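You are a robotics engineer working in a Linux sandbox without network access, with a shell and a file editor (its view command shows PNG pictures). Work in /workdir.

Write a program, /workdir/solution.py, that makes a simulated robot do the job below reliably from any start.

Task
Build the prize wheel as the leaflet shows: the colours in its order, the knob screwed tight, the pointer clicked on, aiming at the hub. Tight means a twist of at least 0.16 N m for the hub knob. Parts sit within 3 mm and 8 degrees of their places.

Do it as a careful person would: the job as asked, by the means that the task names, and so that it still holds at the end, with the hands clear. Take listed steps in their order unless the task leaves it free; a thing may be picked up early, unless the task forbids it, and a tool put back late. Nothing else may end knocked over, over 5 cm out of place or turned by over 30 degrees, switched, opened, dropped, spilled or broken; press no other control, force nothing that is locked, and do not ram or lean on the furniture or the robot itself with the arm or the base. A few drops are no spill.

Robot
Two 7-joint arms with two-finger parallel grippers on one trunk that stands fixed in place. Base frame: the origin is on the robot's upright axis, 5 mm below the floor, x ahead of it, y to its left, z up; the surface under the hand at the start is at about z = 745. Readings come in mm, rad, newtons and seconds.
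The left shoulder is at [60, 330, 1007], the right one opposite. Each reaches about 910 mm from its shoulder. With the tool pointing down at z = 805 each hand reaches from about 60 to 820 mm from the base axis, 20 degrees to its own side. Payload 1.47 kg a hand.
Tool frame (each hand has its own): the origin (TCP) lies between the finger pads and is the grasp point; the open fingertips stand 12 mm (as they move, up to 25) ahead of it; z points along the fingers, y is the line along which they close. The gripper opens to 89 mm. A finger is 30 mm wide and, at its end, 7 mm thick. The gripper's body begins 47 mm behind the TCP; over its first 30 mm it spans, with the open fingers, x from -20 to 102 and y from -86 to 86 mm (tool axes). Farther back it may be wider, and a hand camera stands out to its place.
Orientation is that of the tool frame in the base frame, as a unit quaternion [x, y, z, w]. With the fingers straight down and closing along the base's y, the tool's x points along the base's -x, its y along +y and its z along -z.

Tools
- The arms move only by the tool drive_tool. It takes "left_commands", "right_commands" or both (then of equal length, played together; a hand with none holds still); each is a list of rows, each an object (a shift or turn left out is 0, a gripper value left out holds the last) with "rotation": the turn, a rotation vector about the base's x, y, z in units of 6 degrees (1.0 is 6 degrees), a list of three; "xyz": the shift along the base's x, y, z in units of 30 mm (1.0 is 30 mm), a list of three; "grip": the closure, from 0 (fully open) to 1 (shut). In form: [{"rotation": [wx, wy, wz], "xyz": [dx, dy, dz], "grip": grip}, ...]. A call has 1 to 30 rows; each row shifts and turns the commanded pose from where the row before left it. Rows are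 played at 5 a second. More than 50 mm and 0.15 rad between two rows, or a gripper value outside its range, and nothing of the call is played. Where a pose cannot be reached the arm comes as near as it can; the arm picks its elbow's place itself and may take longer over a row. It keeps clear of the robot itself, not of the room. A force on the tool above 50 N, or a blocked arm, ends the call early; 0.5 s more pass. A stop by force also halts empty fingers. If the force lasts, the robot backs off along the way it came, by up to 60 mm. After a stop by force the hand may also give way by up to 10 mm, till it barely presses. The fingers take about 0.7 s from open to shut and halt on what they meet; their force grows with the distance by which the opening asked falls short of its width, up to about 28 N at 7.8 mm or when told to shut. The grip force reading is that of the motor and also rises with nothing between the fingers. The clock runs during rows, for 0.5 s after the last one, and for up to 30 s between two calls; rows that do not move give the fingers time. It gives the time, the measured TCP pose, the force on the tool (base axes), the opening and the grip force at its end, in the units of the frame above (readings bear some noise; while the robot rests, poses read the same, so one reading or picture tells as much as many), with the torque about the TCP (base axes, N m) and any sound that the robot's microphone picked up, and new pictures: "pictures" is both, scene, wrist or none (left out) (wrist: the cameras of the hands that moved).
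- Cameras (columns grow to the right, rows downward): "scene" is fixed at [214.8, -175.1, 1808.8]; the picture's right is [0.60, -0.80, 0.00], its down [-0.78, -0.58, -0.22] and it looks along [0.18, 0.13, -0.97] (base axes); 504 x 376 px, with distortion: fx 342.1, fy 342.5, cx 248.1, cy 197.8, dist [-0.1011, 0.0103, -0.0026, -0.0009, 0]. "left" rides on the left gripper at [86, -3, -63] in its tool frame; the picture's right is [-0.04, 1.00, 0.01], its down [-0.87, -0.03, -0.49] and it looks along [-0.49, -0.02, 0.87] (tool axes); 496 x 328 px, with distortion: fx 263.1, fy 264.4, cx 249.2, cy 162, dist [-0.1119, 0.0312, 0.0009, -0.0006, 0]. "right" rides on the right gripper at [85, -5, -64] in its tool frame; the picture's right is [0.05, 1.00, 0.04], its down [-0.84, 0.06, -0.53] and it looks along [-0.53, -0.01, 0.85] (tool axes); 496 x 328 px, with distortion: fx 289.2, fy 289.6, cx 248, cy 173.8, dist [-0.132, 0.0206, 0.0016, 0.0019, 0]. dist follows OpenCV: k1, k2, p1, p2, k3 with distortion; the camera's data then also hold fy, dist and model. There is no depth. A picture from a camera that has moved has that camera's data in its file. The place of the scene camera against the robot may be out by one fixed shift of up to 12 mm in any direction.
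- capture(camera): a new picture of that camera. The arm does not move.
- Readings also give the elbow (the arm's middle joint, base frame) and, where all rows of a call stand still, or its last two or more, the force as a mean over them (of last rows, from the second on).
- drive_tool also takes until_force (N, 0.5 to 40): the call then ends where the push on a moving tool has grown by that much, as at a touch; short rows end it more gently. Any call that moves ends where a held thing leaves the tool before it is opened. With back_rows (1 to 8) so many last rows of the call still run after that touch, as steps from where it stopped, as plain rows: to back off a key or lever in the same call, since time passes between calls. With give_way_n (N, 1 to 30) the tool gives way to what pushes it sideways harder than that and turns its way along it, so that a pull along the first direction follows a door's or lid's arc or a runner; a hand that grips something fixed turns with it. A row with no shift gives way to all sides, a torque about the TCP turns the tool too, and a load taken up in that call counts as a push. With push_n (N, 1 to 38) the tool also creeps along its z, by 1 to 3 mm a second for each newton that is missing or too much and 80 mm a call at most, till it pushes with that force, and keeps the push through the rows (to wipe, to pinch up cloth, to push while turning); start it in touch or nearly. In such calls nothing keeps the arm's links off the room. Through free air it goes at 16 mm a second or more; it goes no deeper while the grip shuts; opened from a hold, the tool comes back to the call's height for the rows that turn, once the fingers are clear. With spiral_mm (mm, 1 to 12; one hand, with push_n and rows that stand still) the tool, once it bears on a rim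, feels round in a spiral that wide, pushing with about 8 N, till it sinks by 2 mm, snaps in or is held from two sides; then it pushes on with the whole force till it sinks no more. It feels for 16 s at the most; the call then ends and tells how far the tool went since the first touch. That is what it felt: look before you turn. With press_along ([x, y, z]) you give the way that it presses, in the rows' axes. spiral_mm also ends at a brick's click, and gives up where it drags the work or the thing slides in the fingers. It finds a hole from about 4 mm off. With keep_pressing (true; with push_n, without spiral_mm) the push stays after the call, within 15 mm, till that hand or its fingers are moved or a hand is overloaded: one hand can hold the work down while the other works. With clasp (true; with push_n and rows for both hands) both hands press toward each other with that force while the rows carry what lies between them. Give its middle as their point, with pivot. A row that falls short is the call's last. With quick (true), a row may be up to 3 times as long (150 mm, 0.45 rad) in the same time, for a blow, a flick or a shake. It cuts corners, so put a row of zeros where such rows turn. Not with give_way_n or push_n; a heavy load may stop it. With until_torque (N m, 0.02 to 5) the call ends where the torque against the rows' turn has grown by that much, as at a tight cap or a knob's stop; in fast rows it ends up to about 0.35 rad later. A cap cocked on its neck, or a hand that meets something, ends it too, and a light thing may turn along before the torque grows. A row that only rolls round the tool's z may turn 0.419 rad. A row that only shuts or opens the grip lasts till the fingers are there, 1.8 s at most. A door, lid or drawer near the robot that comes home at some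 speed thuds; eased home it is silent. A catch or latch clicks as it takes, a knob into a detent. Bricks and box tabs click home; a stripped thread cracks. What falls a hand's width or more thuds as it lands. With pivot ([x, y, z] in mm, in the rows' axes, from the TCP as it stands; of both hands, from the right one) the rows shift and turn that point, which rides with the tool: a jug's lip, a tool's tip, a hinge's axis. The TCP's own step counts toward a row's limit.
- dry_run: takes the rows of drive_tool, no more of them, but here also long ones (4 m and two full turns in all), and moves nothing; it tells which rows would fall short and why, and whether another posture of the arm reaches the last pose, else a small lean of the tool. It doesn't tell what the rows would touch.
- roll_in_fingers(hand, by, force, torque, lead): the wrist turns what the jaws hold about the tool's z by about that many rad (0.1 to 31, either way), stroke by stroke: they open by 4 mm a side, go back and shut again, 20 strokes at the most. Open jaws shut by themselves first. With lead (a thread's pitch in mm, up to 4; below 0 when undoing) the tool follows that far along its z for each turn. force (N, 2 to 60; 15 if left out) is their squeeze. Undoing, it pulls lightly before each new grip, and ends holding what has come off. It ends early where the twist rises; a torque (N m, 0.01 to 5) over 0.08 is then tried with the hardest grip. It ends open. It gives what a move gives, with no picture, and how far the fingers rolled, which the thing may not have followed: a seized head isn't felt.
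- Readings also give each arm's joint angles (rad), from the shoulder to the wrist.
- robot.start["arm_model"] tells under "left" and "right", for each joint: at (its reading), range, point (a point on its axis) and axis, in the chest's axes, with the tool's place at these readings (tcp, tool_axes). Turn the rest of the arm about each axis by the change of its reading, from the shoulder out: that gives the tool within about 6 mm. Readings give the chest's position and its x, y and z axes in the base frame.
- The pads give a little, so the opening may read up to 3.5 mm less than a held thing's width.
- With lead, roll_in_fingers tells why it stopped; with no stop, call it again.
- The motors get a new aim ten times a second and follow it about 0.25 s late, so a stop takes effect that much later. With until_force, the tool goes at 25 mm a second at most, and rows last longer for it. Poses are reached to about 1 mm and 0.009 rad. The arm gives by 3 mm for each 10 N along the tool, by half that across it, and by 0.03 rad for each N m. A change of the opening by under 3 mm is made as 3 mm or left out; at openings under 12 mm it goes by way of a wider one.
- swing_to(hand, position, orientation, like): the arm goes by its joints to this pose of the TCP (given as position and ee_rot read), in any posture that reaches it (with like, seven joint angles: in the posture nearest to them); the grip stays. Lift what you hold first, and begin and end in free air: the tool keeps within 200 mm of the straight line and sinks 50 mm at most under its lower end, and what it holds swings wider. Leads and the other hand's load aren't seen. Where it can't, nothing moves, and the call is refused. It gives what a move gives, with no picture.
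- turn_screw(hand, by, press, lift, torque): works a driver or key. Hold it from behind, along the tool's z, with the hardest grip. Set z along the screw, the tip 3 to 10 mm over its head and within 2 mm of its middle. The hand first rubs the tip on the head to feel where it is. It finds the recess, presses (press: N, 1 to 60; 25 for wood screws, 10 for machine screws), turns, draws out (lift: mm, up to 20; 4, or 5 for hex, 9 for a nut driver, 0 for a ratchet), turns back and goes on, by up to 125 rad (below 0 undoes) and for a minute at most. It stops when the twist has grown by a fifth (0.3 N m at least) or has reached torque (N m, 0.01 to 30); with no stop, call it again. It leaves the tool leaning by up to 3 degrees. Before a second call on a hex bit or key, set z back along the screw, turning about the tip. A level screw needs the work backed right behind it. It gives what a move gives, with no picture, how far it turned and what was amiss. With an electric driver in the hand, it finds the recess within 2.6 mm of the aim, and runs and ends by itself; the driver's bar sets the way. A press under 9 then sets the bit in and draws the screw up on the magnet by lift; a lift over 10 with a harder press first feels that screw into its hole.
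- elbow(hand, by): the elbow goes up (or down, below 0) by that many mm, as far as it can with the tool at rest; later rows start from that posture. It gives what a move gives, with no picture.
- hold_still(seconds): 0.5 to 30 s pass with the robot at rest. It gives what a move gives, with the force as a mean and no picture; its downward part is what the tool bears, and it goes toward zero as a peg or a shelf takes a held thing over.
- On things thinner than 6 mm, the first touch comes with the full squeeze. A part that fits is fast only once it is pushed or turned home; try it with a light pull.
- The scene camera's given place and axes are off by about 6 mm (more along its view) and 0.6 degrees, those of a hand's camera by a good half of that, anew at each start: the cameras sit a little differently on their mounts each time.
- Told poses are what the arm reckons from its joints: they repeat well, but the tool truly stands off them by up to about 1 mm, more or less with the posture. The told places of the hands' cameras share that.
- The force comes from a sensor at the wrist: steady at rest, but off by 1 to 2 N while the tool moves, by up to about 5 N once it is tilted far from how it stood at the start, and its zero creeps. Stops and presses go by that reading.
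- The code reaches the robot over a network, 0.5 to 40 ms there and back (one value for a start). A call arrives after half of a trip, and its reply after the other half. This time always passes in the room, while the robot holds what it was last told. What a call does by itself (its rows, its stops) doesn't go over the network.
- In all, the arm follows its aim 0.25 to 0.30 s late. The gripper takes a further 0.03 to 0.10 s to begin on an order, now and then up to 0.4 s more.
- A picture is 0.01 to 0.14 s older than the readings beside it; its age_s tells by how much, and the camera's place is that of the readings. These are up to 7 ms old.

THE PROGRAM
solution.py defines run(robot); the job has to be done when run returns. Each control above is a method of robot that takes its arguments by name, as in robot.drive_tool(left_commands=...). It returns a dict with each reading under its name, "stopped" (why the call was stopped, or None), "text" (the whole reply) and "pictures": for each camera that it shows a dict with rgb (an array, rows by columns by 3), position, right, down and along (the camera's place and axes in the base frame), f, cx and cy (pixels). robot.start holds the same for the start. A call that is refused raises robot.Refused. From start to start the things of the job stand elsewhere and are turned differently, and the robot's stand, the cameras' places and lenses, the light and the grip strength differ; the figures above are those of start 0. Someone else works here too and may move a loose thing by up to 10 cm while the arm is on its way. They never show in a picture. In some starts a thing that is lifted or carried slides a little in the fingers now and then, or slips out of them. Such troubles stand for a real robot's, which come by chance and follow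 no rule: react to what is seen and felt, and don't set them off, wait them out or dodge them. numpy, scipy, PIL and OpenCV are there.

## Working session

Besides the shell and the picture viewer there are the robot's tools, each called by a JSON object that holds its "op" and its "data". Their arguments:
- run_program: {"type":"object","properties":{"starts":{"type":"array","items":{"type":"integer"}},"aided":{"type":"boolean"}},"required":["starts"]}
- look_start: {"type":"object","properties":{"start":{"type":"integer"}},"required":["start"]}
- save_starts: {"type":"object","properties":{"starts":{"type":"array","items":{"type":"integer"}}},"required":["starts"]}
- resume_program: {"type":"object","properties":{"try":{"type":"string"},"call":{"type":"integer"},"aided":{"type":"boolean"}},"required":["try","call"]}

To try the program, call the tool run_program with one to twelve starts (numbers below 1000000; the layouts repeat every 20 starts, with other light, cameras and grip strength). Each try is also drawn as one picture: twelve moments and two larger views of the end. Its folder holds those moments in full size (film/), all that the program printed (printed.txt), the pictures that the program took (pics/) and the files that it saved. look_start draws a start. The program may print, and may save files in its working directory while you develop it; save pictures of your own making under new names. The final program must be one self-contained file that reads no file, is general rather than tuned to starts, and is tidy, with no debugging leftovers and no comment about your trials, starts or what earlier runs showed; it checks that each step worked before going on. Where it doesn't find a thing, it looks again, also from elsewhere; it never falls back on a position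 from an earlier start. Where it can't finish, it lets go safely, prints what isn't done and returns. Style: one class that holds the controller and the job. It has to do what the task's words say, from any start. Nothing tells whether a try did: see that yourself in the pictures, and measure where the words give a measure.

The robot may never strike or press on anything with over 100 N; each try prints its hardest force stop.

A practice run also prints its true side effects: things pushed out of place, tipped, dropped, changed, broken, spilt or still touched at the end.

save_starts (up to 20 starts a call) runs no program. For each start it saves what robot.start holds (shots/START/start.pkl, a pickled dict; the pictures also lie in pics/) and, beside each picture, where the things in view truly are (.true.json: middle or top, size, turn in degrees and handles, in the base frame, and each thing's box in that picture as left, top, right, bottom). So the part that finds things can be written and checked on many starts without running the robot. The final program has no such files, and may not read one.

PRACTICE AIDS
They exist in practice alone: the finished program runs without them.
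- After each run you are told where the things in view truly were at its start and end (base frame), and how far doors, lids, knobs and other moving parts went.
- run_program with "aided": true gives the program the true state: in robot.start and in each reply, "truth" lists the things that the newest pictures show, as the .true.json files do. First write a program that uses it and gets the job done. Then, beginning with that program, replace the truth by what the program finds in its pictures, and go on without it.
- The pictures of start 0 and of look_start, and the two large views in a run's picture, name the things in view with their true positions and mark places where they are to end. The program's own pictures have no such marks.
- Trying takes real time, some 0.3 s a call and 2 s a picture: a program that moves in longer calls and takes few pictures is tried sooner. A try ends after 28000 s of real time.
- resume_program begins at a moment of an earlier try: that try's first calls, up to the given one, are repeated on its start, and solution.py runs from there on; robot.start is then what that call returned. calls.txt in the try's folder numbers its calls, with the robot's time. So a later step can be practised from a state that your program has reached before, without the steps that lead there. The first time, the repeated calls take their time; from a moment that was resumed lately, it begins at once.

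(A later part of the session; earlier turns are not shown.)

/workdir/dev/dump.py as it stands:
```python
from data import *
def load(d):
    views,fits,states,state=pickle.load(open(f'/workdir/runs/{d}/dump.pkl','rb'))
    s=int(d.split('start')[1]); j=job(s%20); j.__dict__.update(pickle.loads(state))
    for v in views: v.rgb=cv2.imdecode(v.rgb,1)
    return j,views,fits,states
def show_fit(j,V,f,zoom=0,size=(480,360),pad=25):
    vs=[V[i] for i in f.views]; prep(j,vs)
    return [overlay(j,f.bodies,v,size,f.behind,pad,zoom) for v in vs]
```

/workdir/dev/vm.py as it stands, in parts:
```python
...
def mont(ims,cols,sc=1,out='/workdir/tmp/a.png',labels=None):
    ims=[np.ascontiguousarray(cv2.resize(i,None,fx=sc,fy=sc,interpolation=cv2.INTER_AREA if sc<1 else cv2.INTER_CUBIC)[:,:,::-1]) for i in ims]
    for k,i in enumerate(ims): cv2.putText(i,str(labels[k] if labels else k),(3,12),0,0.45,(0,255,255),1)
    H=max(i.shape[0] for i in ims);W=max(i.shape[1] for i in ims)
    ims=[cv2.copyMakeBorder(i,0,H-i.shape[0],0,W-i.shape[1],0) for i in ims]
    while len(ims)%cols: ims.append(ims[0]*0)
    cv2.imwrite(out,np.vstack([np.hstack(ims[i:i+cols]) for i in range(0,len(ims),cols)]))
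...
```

{"op": "run_program", "data": {"starts": [2,5,17,0,1,3,4,6,7,8,9,10], "aided": true}}

```text
start 2: the program ran to its end; ended at 299 s after 132 calls; force stops 0; side effects: none; picture: runs/016_start2/film.png
truly, at the start (base frame, mm): wheel stand middle [524.0, -6.0, 797.0], turned -84.0 degrees; bearing ring middle [756.0, 190.0, 754.0], turned -177.0 degrees; wheel disc middle [495.0, 277.0, 774.0], turned 135.0 degrees; purple prize wedge middle [326.0, -160.0, 772.0], turned -62.0 degrees; red prize wedge middle [650.0, -392.0, 762.0], turned 81.0 degrees; blue prize wedge middle [506.0, -314.0, 772.0], turned -170.0 degrees; orange prize wedge middle [519.0, -156.0, 772.0], turned -61.0 degrees; green prize wedge middle [400.0, -339.0, 772.0], turned 113.0 degrees; yellow prize wedge middle [297.0, -302.0, 772.0], turned -94.0 degrees; hub knob middle [633.0, 260.0, 769.0], turned 100.0 degrees; wheel pointer middle [709.0, 205.0, 754.0], turned 23.0 degrees; wheel parts board middle [489.0, -19.0, 752.0], turned -99.0 degrees; wheel leaflet middle [765.0, -93.0, 876.0], turned -97.0 degrees
truly, at the end (base frame, mm): wheel stand middle [524.0, -5.0, 797.0], turned -85.0 degrees; bearing ring middle [756.0, 190.0, 754.0], turned -177.0 degrees; wheel disc middle [495.0, 277.0, 774.0], turned 135.0 degrees; purple prize wedge middle [326.0, -160.0, 772.0], turned -62.0 degrees; red prize wedge middle [650.0, -392.0, 762.0], turned 81.0 degrees; blue prize wedge middle [506.0, -314.0, 772.0], turned -170.0 degrees; orange prize wedge middle [519.0, -156.0, 772.0], turned -61.0 degrees; green prize wedge middle [400.0, -339.0, 772.0], turned 113.0 degrees; yellow prize wedge middle [297.0, -302.0, 772.0], turned -94.0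 degrees; hub knob middle [633.0, 260.0, 769.0], turned 100.0 degrees; wheel pointer middle [604.0, 2.0, 816.0], turned -85.0 degrees
the wheel is built: purple, red, blue, orange, green, yellow

start 5: the simulator could not run this start; take another

start 17: the program ran to its end; ended at 235 s after 97 calls; force stops 0; side effects: none; picture: runs/016_start17/film.png
truly, at the start (base frame, mm): wheel stand middle [403.0, 7.0, 783.0], turned -66.0 degrees; bearing ring middle [524.0, 212.0, 754.0], turned 126.0 degrees; wheel disc middle [340.0, 268.0, 763.0], turned -51.0 degrees; red prize wedge middle [669.0, -238.0, 751.0], turned 176.0 degrees; purple prize wedge middle [458.0, -173.0, 761.0], turned -94.0 degrees; blue prize wedge middle [363.0, -219.0, 761.0], turned -81.0 degrees; orange prize wedge middle [624.0, -364.0, 751.0], turned 119.0 degrees; green prize wedge middle [507.0, -331.0, 761.0], turned 55.0 degrees; yellow prize wedge middle [326.0, -305.0, 761.0], turned -152.0 degrees; hub knob middle [553.0, 345.0, 758.0], turned -154.0 degrees; wheel pointer middle [607.0, 149.0, 744.0], turned 98.0 degrees; wheel parts board middle [447.0, 6.0, 743.0], turned -86.0 degrees; wheel leaflet middle [748.0, 58.0, 867.0], turned -83.0 degrees
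truly, at the end (base frame, mm): wheel stand middle [403.0, 7.0, 783.0], turned -66.0 degrees; bearing ring middle [524.0, 212.0, 754.0], turned 126.0 degrees; wheel disc middle [340.0, 268.0, 763.0], turned -51.0 degrees; red prize wedge middle [669.0, -238.0, 751.0], turned 176.0 degrees; purple prize wedge middle [458.0, -173.0, 761.0], turned -94.0 degrees; blue prize wedge middle [363.0, -219.0, 761.0], turned -81.0 degrees; orange prize wedge middle [624.0, -364.0, 751.0], turned 119.0 degrees; green prize wedge middle [507.0, -331.0, 761.0], turned 55.0 degrees; yellow prize wedge middle [326.0, -305.0, 761.0], turned -152.0 degrees; hub knob middle [553.0, 345.0, 758.0], turned -154.0 degrees; wheel pointer middle [607.0, 149.0, 744.0], turned 98.0 degrees; green staff t-shirt middle [659.0, 608.0, 779.0], its own corners (two of the hem, then the upper outer ends) [[733.0, 506.0, 740.0], [539.0, 614.0, 740.0], [546.0, 597.0, 757.0], [712.0, 614.0, 739.0]], the middle of its top edge [582.0, 657.0, 749.0], 14% lying open
the pointer lies out of reach
the pointer lies out of reach
the pointer lies out of reach
the pointer lies out of reach
the pointer lies out of reach
the pointer could not be fitted; not fitted: red, orange, yellow, green, blue, purple, disc, ring, knob, pointer

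start 0: the simulator could not run this start; take another

start 1: the program ran to its end; ended at 706 s after 329 calls; force stops 0; side effects: none; picture: runs/016_start1/film.png
truly, at the start (base frame, mm): wheel stand middle [487.0, -13.0, 790.0], turned 20.0 degrees; bearing ring middle [553.0, 372.0, 748.0], turned 15.0 degrees; wheel disc middle [382.0, 268.0, 768.0], turned -59.0 degrees; yellow prize wedge middle [401.0, -316.0, 766.0], turned -70.0 degrees; red prize wedge middle [614.0, -163.0, 766.0], turned 126.0 degrees; purple prize wedge middle [423.0, -192.0, 766.0], turned 85.0 degrees; orange prize wedge middle [705.0, -333.0, 760.0], turned 132.0 degrees; green prize wedge middle [562.0, -377.0, 763.0], turned -109.0 degrees; blue prize wedge middle [500.0, -182.0, 766.0], turned -158.0 degrees; hub knob middle [543.0, 291.0, 763.0], turned -2.0 degrees; wheel pointer middle [654.0, 154.0, 754.0], turned -86.0 degrees; wheel parts board middle [517.0, -17.0, 747.0], turned -88.0 degrees
truly, at the end (base frame, mm): wheel stand middle [486.0, -13.0, 790.0], turned 20.0 degrees; wheel disc middle [495.0, -39.0, 799.0], turned -41.0 degrees; yellow prize wedge middle [478.0, 13.0, 801.0], turned 19.0 degrees; red prize wedge middle [531.0, 2.0, 801.0], turned -41.0 degrees; purple prize wedge middle [548.0, -49.0, 801.0], turned -101.0 degrees; orange prize wedge middle [512.0, -89.0, 801.0], turned -161.0 degrees; green prize wedge middle [460.0, -79.0, 801.0], turned 139.0 degrees; blue prize wedge middle [442.0, -28.0, 801.0], turned 79.0 degrees; hub knob middle [495.0, -39.0, 828.0], turned -82.0 degrees; wheel pointer middle [460.0, 59.0, 808.0], turned 20.0 degrees
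the wheel is built: yellow, red, purple, orange, green, blue

start 3: the program ran to its end; ended at 672 s after 292 calls; force stops 0; side effects: none; picture: runs/016_start3/film.png
truly, at the start (base frame, mm): wheel stand middle [402.0, 121.0, 794.0], turned 4.0 degrees; bearing ring middle [563.0, 429.0, 764.0], turned -46.0 degrees; wheel disc middle [394.0, 348.0, 773.0], turned -63.0 degrees; blue prize wedge middle [265.0, -40.0, 769.0], turned 72.0 degrees; purple prize wedge middle [550.0, -99.0, 771.0], turned 73.0 degrees; yellow prize wedge middle [298.0, -275.0, 761.0], turned -7.0 degrees; orange prize wedge middle [603.0, -173.0, 765.0], turned -178.0 degrees; green prize wedge middle [419.0, -262.0, 766.0], turned -44.0 degrees; red prize wedge middle [411.0, -70.0, 771.0], turned -41.0 degrees; hub knob middle [526.0, 317.0, 769.0], turned 99.0 degrees; wheel pointer middle [547.0, 230.0, 767.0], turned 86.0 degrees; wheel parts board middle [427.0, 106.0, 753.0], turned -91.0 degrees; wheel leaflet middle [744.0, 176.0, 873.0], turned -94.0 degrees
truly, at the end (base frame, mm): wheel stand middle [397.0, 119.0, 794.0], turned 1.0 degrees; wheel disc middle [397.0, 92.0, 802.0], turned -63.0 degrees; yellow prize wedge middle [298.0, -275.0, 761.0], turned -7.0 degrees; hub knob middle [397.0, 92.0, 830.0], turned -43.0 degrees; wheel parts board middle [427.0, 106.0, 753.0], turned -91.0 degrees
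the knob is not in its place yet
the fingers shut to 31.3 mm, which is not the knob
the knob did not come up
the fingers met something beside the knob
the fingers met something beside the knob
the knob could not be fitted; not fitted: red, orange, yellow, green, blue, purple, knob, pointer

start 4: the simulator could not run this start; take another

start 6: the program ran to its end; ended at 744 s after 333 calls; force stops 0; side effects: none; picture: runs/016_start6/film.png
truly, at the start (base frame, mm): wheel stand middle [572.0, -38.0, 793.0], turned -58.0 degrees; bearing ring middle [575.0, 108.0, 762.0], turned 62.0 degrees; wheel disc middle [437.0, 243.0, 772.0], turned -61.0 degrees; blue prize wedge middle [419.0, -240.0, 765.0], turned -95.0 degrees; red prize wedge middle [672.0, -192.0, 770.0], turned -164.0 degrees; purple prize wedge middle [589.0, -321.0, 770.0], turned 43.0 degrees; orange prize wedge middle [811.0, -292.0, 760.0], turned 139.0 degrees; green prize wedge middle [717.0, -328.0, 770.0], turned 121.0 degrees; yellow prize wedge middle [533.0, -227.0, 770.0], turned -126.0 degrees; hub knob middle [666.0, 286.0, 758.0], turned -86.0 degrees; wheel pointer middle [593.0, 193.0, 765.0], turned 27.0 degrees; wheel parts board middle [550.0, -35.0, 752.0], turned -77.0 degrees
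truly, at the end (base frame, mm): wheel stand middle [572.0, -37.0, 793.0], turned -59.0 degrees; wheel disc middle [549.0, -50.0, 802.0], turned -59.0 degrees; blue prize wedge middle [594.0, -23.0, 804.0], turned -59.0 degrees; red prize wedge middle [593.0, -75.0, 804.0], turned -119.0 degrees; purple prize wedge middle [550.0, -102.0, 804.0], turned -179.0 degrees; orange prize wedge middle [504.0, -76.0, 804.0], turned 121.0 degrees; green prize wedge middle [504.0, -25.0, 804.0], turned 61.0 degrees; yellow prize wedge middle [548.0, 2.0, 804.0], turned 1.0 degrees; hub knob middle [549.0, -51.0, 829.0], turned -177.0 degrees; wheel pointer middle [635.0, 1.0, 811.0], turned -59.0 degrees; green staff t-shirt middle [672.0, 591.0, 787.0], its own corners (two of the hem, then the upper outer ends) [[760.0, 500.0, 749.0], [553.0, 579.0, 748.0], [562.0, 564.0, 766.0], [724.0, 605.0, 748.0]], the middle of its top edge [589.0, 629.0, 758.0], 14% lying open
the wheel is built: blue, red, purple, orange, green, yellow

start 7: the program ran to its end; ended at 635 s after 302 calls; force stops 0; side effects: none; picture: runs/016_start7/film.png
truly, at the start (base frame, mm): wheel stand middle [604.0, 20.0, 794.0], turned -112.0 degrees; bearing ring middle [779.0, 392.0, 755.0], turned 156.0 degrees; wheel disc middle [555.0, 228.0, 774.0], turned 177.0 degrees; purple prize wedge middle [549.0, -122.0, 772.0], turned -109.0 degrees; yellow prize wedge middle [368.0, -303.0, 766.0], turned -91.0 degrees; blue prize wedge middle [406.0, -56.0, 767.0], turned -150.0 degrees; orange prize wedge middle [684.0, -260.0, 772.0], turned -60.0 degrees; green prize wedge middle [519.0, -341.0, 762.0], turned 74.0 degrees; red prize wedge middle [673.0, -156.0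, 772.0], turned 137.0 degrees; hub knob middle [731.0, 267.0, 770.0], turned -66.0 degrees; wheel pointer middle [730.0, 176.0, 768.0], turned -120.0 degrees; wheel parts board middle [599.0, 30.0, 754.0], turned -101.0 degrees
truly, at the end (base frame, mm): wheel stand middle [604.0, 20.0, 794.0], turned -112.0 degrees; wheel disc middle [580.0, 29.0, 802.0], turned -173.0 degrees; purple prize wedge middle [626.0, 11.0, 805.0], turned -113.0 degrees; yellow prize wedge middle [586.0, -19.0, 805.0], turned -173.0 degrees; blue prize wedge middle [542.0, 0.0, 805.0], turned 127.0 degrees; orange prize wedge middle [535.0, 49.0, 805.0], turned 67.0 degrees; green prize wedge middle [574.0, 79.0, 805.0], turned 8.0 degrees; red prize wedge middle [620.0, 59.0, 805.0], turned -52.0 degrees; hub knob middle [580.0, 30.0, 829.0], turned -133.0 degrees; wheel pointer middle [668.0, -7.0, 811.0], turned -113.0 degrees
the wheel is built: purple, yellow, blue, orange, green, red

start 8: the simulator could not run this start; take another

start 9: the program did not end by itself; ended at 94 s after 51 calls; force stops 0; side effects: none; picture: runs/016_start9/film.png
truly, at the start (base frame, mm): wheel stand middle [557.0, 79.0, 787.0], turned -72.0 degrees; bearing ring middle [613.0, 457.0, 749.0], turned 136.0 degrees; wheel disc middle [398.0, 295.0, 764.0], turned 27.0 degrees; red prize wedge middle [770.0, -177.0, 755.0], turned 28.0 degrees; yellow prize wedge middle [539.0, -220.0, 762.0], turned -46.0 degrees; purple prize wedge middle [666.0, -217.0, 762.0], turned -59.0 degrees; orange prize wedge middle [564.0, -52.0, 762.0], turned 163.0 degrees; green prize wedge middle [456.0, -282.0, 762.0], turned -156.0 degrees; blue prize wedge middle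 [384.0, -123.0, 758.0], turned -63.0 degrees; hub knob middle [602.0, 343.0, 759.0], turned -175.0 degrees; wheel pointer middle [600.0, 238.0, 757.0], turned -138.0 degrees; wheel parts board middle [519.0, 80.0, 742.0], turned -79.0 degrees
truly, at the end (base frame, mm): wheel stand middle [557.0, 79.0, 787.0], turned -72.0 degrees; bearing ring middle [613.0, 457.0, 749.0], turned 136.0 degrees; wheel disc middle [398.0, 295.0, 764.0], turned 27.0 degrees; red prize wedge middle [770.0, -177.0, 755.0], turned 28.0 degrees; yellow prize wedge middle [539.0, -220.0, 762.0], turned -46.0 degrees; purple prize wedge middle [666.0, -217.0, 762.0], turned -59.0 degrees; orange prize wedge middle [564.0, -52.0, 762.0], turned 163.0 degrees; green prize wedge middle [456.0, -282.0, 762.0], turned -156.0 degrees; hub knob middle [602.0, 343.0, 759.0], turned -175.0 degrees; wheel pointer middle [600.0, 238.0, 757.0], turned -138.0 degrees; wheel leaflet middle [827.0, 137.0, 860.0], turned -77.0 degrees; wheel parts board middle [519.0, 80.0, 742.0], turned -79.0 degrees

start 10: the program ran to its end; ended at 701 s after 330 calls; force stops 0; side effects: none; picture: runs/016_start10/film.png
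truly, at the start (base frame, mm): wheel stand middle [451.0, 124.0, 777.0], turned -68.0 degrees; bearing ring middle [715.0, 427.0, 738.0], turned 144.0 degrees; wheel disc middle [374.0, 429.0, 757.0], turned 58.0 degrees; purple prize wedge middle [667.0, -129.0, 755.0], turned -24.0 degrees; yellow prize wedge middle [448.0, -140.0, 755.0], turned -47.0 degrees; blue prize wedge middle [373.0, -54.0, 752.0], turned -161.0 degrees; orange prize wedge middle [658.0, -23.0, 755.0], turned -95.0 degrees; green prize wedge middle [553.0, -158.0, 755.0], turned -32.0 degrees; red prize wedge middle [516.0, -37.0, 755.0], turned -167.0 degrees; hub knob middle [593.0, 496.0, 743.0], turned 118.0 degrees; wheel pointer middle [607.0, 361.0, 744.0], turned -49.0 degrees; wheel parts board middle [497.0, 146.0, 738.0], turned -78.0 degrees; wheel leaflet middle [793.0, 153.0, 857.0], turned -84.0 degrees
truly, at the end (base frame, mm): wheel stand middle [451.0, 124.0, 777.0], turned -69.0 degrees; wheel disc middle [428.0, 115.0, 785.0], turned 51.0 degrees; purple prize wedge middle [473.0, 132.0, 787.0], turned -69.0 degrees; yellow prize wedge middle [466.0, 85.0, 787.0], turned -129.0 degrees; blue prize wedge middle [420.0, 67.0, 787.0], turned 170.0 degrees; orange prize wedge middle [383.0, 99.0, 787.0], turned 111.0 degrees; green prize wedge middle [390.0, 146.0, 787.0], turned 51.0 degrees; red prize wedge middle [436.0, 164.0, 787.0], turned -9.0 degrees; hub knob middle [428.0, 115.0, 811.0], turned 156.0 degrees; wheel pointer middle [516.0, 149.0, 793.0], turned -68.0 degrees; wheel parts board middle [497.0, 146.0, 738.0], turned -78.0 degrees
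the wheel is built: purple, yellow, blue, orange, green, red
```

```bash
cd /workdir && free -g; nproc; cat /sys/fs/cgroup/memory.max /sys/fs/cgroup/memory.peak /sys/fs/cgroup/memory.events 2>/dev/null; df -h /workdir /tmp | cat; ls runs | grep 016; cat runs/016_start9/printed.txt; tail -3 runs/016_start9/log.txt; echo; grep -A40 "install knob" runs/016_start3/log.txt | cut -c1-330 | head -24; grep -h SCREWED runs/016*/log.txt; echo; tail -12 runs/016_start17/log.txt | cut -c1-200
```

```text
               total        used        free      shared  buff/cache   available
Mem:               3           0           3           0           0           3
Swap:              0           0           0
2
Filesystem      Size  Used Avail Use% Mounted on
/dev/vda        252G  2.7G   79G   4% /
/dev/vda        252G  2.7G   79G   4% /
016_start0
016_start1
016_start10
016_start17
016_start2
016_start3
016_start4
016_start5
016_start6
016_start7
016_start8
016_start9
[11 13] scan right 0
[32 56] calib right True f0 0.79 size 1.083 [ 0.1  0.1 -0.5  0.5  0. ] [1.5 0.6 0.4]
[45 83] calib left True f1 0.77 size 1.083 [0.7 0.9 0.2 0.5 0. ] [-0.  -1.9  5.2]

[98 214] == install knob
[102 220] loose knob f10 0.90 tilt 0 [-0.1 -0.4 -0.1 -0.   0. ]
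[102 220] take knob lean 0 yaw 140 w 28.8
[108 227]     drive_tool left {'until_force': 4} [526.5, 316.7, 786.7] F [0.2, 0.6, 0.3] M 0.01 w 42.3 []
[109 230] closed left knob 28.4 [0.5, 0.8, 0.4]
[110 230]     drive_tool left {'until_force': 8} [526.4, 317.2, 799.1] F [0.2, 0.6, -0.4] M 0.0 w 28.4 []
[112 235] held knob f11 d [-0.5 -0.3 -0.  -0.   0.   0. ] | knob 0.71 n29 [-0.1  0.1  0.2  0.   0.1] | stand 0.69 n92 [ 1.1 -0.9  0.6  0.8  0. ] | disc 0.91 n348 [0.6 0.7 0.2 0.  0.1]
[114 237] held knob f12 d [ 0.1  0.1 -0.  -0.  -0.1  0. ] | knob 0.72 n29 [-0.7 -0.   0.9 -0.   0.3] | stand 0.77 n66 [ 1.1 -0.8  0.8  0.9  0. ] | disc 0.90 n320 [0.4 0.5 0.3 0.1 0.1]
[115 237]     drive_tool left {'until_force': 5} [406.0, 93.1, 858.4] F [0.0, 0.7, 0.1] M 0.0 w 28.1 ['stopped in row 4 (left hand): FORCE th']
[116 238]     drive_tool left {'push_n': 6, 'spiral_mm': 3, 'press_along': [-0.0, -0.0, -1.0]} [401.2, 93.9, 853.4] F [0.5, 0.7, 1.5] M 0.0 w 27.5 ['the left tool went since the first touch: [-5.0, 1.6, -4.8]', 'stopped in row 3 (left hand): it sank and bears again, or is held from two sides; the commanded pose is now the measur
[117 251]     drive_tool left {'until_force': 5} [401.4, 93.4, 853.5] F [0.1, 0.9, 0.1] M 0.01 w 27.5 ['stopped in row 2 (left hand): FORCE th']
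[118 252]     roll_in_fingers left {'hand': 'left', 'by': 25, 'force': 25, 'torque': 0.21, 'lead': 1.25} [399.7, 95.0, 850.2] F [0.3, 0.4, 0.3] M 0.01 w 42.0 ['fingers rolled: 19.024', 'strokes: 7']
[119 317]     roll_in_fingers left {'hand': 'left', 'by': 25, 'force': 25, 'torque': 0.21, 'lead': 1.25} [401.0, 94.4, 847.5] F [0.3, 0.1, 0.3] M 0.01 w 42.0 ['fingers rolled: 15.359', 'strokes: 6']
[120 380]     roll_in_fingers left {'hand': 'left', 'by': 25, 'force': 25, 'torque': 0.21, 'lead': 1.25} [400.1, 94.8, 846.2] F [0.7, 0.7, 0.5] M 0.0 w 41.7 ['fingers rolled: 5.376', 'strokes: 4', 'stopped: the twist at the wrist rose to the torque asked for']
[122 417] SCREWED yaw [2.0, -60.0] [2.0, -60.0]
[128 425] seat knob f13 d [-5.   0.7 -0.   0.1 -0.1 -0.2] | knob 0.91 n102 [ 0.3 -0.2 -0.  -0.   0.1] | stand 0.82 n150 [ 4.1 -0.6  0.7  2.3  0. ] | disc 0.91 n789 [0.2 0.1 0.3 0.3 0.1]
[128 425] seat knob f14 d [ 0.5 -0.  -1.8 -0.1 -1.7  0.3] | knob 0.45 n96 [ 5.3 -0.7 -1.8  0.   1.7] | stand 0.83 n150 [ 3.7 -0.6  0.7  2.1  0. ] | disc 0.92 n765 [0.2 0.1 0.3 0.3 0.1]
[132 431] loose knob f15 0.59 tilt 32 [  2.9   4.7 -10.3  -0.   32.4]
[132 431] take knob lean 0 yaw 66 w 28.8
[136 436]     drive_tool left {'until_force': 4} [400.2, 90.6, 834.6] F [0.5, 0.3, 1.3] M 0.02 w 43.2 []
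[137 439] closed left knob 31.3 [-0.1, 0.7, 1.2]
[137 439] SETBACK RuntimeError: the fingers shut to 31.3 mm, which is not the knob
[146 451] loose knob f16 0.59 tilt 30 [-4.1  0.6 -6.9  0.  30.4]
[146 451] take knob lean 0 yaw 147 w 28.8
[126 382] SCREWED yaw [20.0, -41.0] [20.0, -41.0]
[133 391] SCREWED yaw [-68.0, 51.0] [-69.0, 51.0]
[122 417] SCREWED yaw [2.0, -60.0] [2.0, -60.0]
[115 389] SCREWED yaw [-58.0, -58.0] [-58.0, -58.0]
[119 344] SCREWED yaw [-112.0, -172.0] [-112.0, -172.0]

[45 88] calib left True f1 0.88 size 0.977 [-0.2 -0.1  0.5  0.5  0. ] [ 3.9 -0.9 -5.3]
[51 146] == install pointer
[55 162] loose pointer f2 0.81 tilt 95 [-0.8  0.6 -0.4 25.8  6.1]
[55 162] SETBACK RuntimeError: the pointer lies out of reach
[64 177] loose pointer f3 0.80 tilt 90 [-0.1  0.4  0.2  3.   0.7]
[64 177] SETBACK RuntimeError: the pointer lies out of reach
[73 192] loose pointer f4 0.87 tilt 90 [-0.   0.4  0.2  4.   0.9]
[73 192] SETBACK RuntimeError: the pointer lies out of reach
[82 208] loose pointer f5 0.66 tilt 103 [-1.9  0.2 -1.  50.4 13.8]
[82 208] SETBACK RuntimeError: the pointer lies out of reach
[91 223] loose pointer f6 0.68 tilt 106 [-2.3  0.  -1.4 61.2 17.2]
[91 223] SETBACK RuntimeError: the pointer lies out of reach
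```

```bash
cd /workdir && grep -A60 "install pointer" runs/016_start2/log.txt | cut -c1-200;  grep -A12 "install pointer" runs/016_start17/log.txt | cut -c1-200
```

```text
[52 135] == install pointer
[56 151] loose pointer f2 0.84 tilt 89 [-0.4  0.5 -1.3 -1.9  0.5]
[56 151] take pointer lean 24 yaw 200 w 19.1
[62 164]     drive_tool left {'until_force': 4} [699.7, 203.7, 775.9] F [0.6, 1.1, 0.8] M -0.04 w 33.2 ['stopped in row 7 (left hand): FORCE th']
[64 168] closed left pointer 19.2 [0.6, 1.1, 0.3]
[65 168]     drive_tool left {'until_force': 8} [699.8, 204.1, 788.7] F [0.8, 1.0, 0.2] M -0.05 w 19.2 []
[65 170] SET DOWN left [ 436.5 -203.6  764.5]
[67 174]     drive_tool left {'until_force': 4} [439.2, -214.6, 786.6] F [0.8, 0.7, 0.3] M -0.04 w 19.2 ['stopped in row 7 (left hand): FORCE th']
[73 186] loose pointer f3 0.86 tilt 88 [ 0.9  0.6 -0.6  4.4 -1.3]
[73 186] take pointer lean 8 yaw 181 w 19.1
[82 201]     drive_tool left {'until_force': 4} [450.0, -213.6, 783.7] F [0.6, 0.0, 0.7] M -0.01 w 32.8 []
[83 205] closed left pointer 19.6 [0.0, 0.4, 0.9]
[84 205]     drive_tool left {'until_force': 8} [449.9, -213.3, 795.2] F [0.0, -0.2, -0.1] M 0.0 w 19.6 []
[86 209] held pointer f4 d [ 0.8  1.2 -0.   0.1 -0.1  2.2] | pointer 0.70 n63 [ 0.8  1.2 -1.5 -0.2 -1.2] | stand 0.82 n255 [-0.2  1.1 -1.2 -1.1  0. ]
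[88 216]     drive_tool right {'until_force': 5} [440.8, -22.2, 975.8] F [-0.1, -0.6, -0.1] M 0.0 w 54.8 []
[92 221] closed right pointer 42.0 [-1.2, -0.9, 0.2]
[96 224] SET DOWN right [ 436.6 -211.3  755.7]
[99 232]     drive_tool right {'until_force': 4} [447.6, -213.5, 784.7] F [-0.7, -0.2, 0.4] M -0.01 w 42.0 ['stopped in row 7 (right hand): FORCE t']
[106 250] loose pointer f5 0.76 tilt 0 [ 0.3  1.1 -0.8 -0.1  0. ]
[106 250] take pointer lean 0 yaw 180 w 19.1
[109 256]     drive_tool left {'until_force': 4} [437.4, -210.8, 784.3] F [0.4, 0.2, 0.3] M 0.0 w 32.8 []
[110 260] closed left pointer 19.2 [0.5, 0.2, 0.3]
[111 260]     drive_tool left {'until_force': 8} [437.3, -211.1, 796.6] F [0.5, 0.1, 0.1] M 0.0 w 19.2 []
[113 267] held pointer f6 d [ 0.7  0.3 -0.   0.  -0.  -1.2] | pointer 0.66 n78 [-0.3  0.6 -0.3  1.3  0.2] | stand 0.90 n220 [-0.4  0.7 -1.2 -0.1  0. ]
[116 270] held pointer f7 d [-0.5 -0.  -0.1 -0.  -0.2  0.5] | pointer 0.68 n80 [-0.1  0.9 -0.9  0.5  0.2] | stand 0.90 n205 [-0.2  0.6 -1.  -0.1  0. ]
[117 270]     drive_tool left {'until_force': 5} [615.8, 3.7, 844.8] F [0.0, 0.4, 0.3] M 0.0 w 19.2 ['stopped in row 5 (left hand): FORCE th']
[118 272]     drive_tool left {'push_n': 6, 'spiral_mm': 3, 'press_along': [-0.0, -0.0, -1.0]} [615.5, 3.8, 835.0] F [0.4, 0.2, 1.2] M 0.0 w 19.2 ['the left tool went since the first touch: [-0.3, 0.0
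[119 275]     drive_tool left {'until_force': 5} [615.6, 3.7, 835.0] F [0.5, 0.1, 0.7] M 0.0 w 19.2 ['stopped in row 2 (left hand): FORCE th']
[120 277]     drive_tool left {'until_force': 18} [615.7, 3.7, 835.0] F [0.3, 0.2, 0.9] M 0.0 w 19.2 ['stopped in row 4 (left hand): FORCE th']
[125 284]     drive_tool left {'until_force': 40} [617.3, 2.7, 847.6] F [-12.6, 8.0, 35.6] M -0.02 w 0.0 ['heard: snap']
[131 295] seat pointer f8 d [ 0.3 -0.5 -0.5 -0.6  2.3  0.5] | pointer 0.78 n203 [ 0.5  0.3 -1.4  1.3  2.4] | stand 0.83 n719 [ 0.1 -0.1 -1.2  0.1  0. ]
[51 146] == install pointer
[55 162] loose pointer f2 0.81 tilt 95 [-0.8  0.6 -0.4 25.8  6.1]
[55 162] SETBACK RuntimeError: the pointer lies out of reach
[64 177] loose pointer f3 0.80 tilt 90 [-0.1  0.4  0.2  3.   0.7]
[64 177] SETBACK RuntimeError: the pointer lies out of reach
[73 192] loose pointer f4 0.87 tilt 90 [-0.   0.4  0.2  4.   0.9]
[73 192] SETBACK RuntimeError: the pointer lies out of reach
[82 208] loose pointer f5 0.66 tilt 103 [-1.9  0.2 -1.  50.4 13.8]
[82 208] SETBACK RuntimeError: the pointer lies out of reach
[91 223] loose pointer f6 0.68 tilt 106 [-2.3  0.  -1.4 61.2 17.2]
[91 223] SETBACK RuntimeError: the pointer lies out of reach
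```

```bash
cd /workdir && dmesg 2>/dev/null | grep -i -E "oom|killed" | tail -6; grep -h -E "until_force': (18|40)" runs/016*/log.txt | cut -c1-160; cat > tmp/a1.py <<'EOF'
from dump import *
j,V,F,S=load('016_start17')
ims=[]
for k in (2,4,5,6): ims+=show_fit(j,V,F[k],size=(320,260),pad=35)
j,V,F,S=load('016_start2')
ims+=[cv2.resize(v.rgb[::-1,::-1],(320,212)) for v in V if 85<v.call<94][1:]
mont(ims,4)
EOF
./py tmp/a1.py
```

```text
[311 679]     drive_tool left {'until_force': 18} [456.6, 68.2, 832.5] F [0.5, -0.1, 1.5] M 0.01 w 18.5 ['stopped in row 4 (left hand): FORCE th']
[322 692]     drive_tool left {'until_force': 40} [458.0, 69.4, 842.1] F [-1.6, 0.7, 3.9] M 0.0 w 0.0 ['heard: snap', 'stopped in row 8 (left hand): FORCE th']
[316 679]     drive_tool left {'until_force': 18} [524.4, 152.0, 818.1] F [-1.9, 0.7, 3.2] M 0.0 w 16.8 ['stopped in row 4 (left hand): FORCE th']
[323 687]     drive_tool left {'until_force': 40} [526.2, 152.4, 826.2] F [-2.3, 1.9, 6.3] M 0.01 w 0.0 ['heard: snap', 'stopped in row 9 (left hand): FORCE th'
[120 277]     drive_tool left {'until_force': 18} [615.7, 3.7, 835.0] F [0.3, 0.2, 0.9] M 0.0 w 19.2 ['stopped in row 4 (left hand): FORCE th']
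[125 284]     drive_tool left {'until_force': 40} [617.3, 2.7, 847.6] F [-12.6, 8.0, 35.6] M -0.02 w 0.0 ['heard: snap']
[315 712]     drive_tool left {'until_force': 18} [643.2, 6.7, 830.9] F [-4.1, 4.0, 14.9] M 0.0 w 17.6 []
[326 726]     drive_tool left {'until_force': 40} [644.3, 7.1, 842.3] F [-4.9, 8.0, 34.4] M -0.11 w 0.0 ['heard: snap']
[290 612]     drive_tool left {'until_force': 18} [675.8, -9.6, 833.2] F [-7.9, 4.2, 14.2] M 0.02 w 16.9 []
[295 619]     drive_tool left {'until_force': 40} [680.1, -11.5, 842.4] F [-7.9, 5.5, 27.1] M 0.01 w 0.0 ['heard: snap']
```

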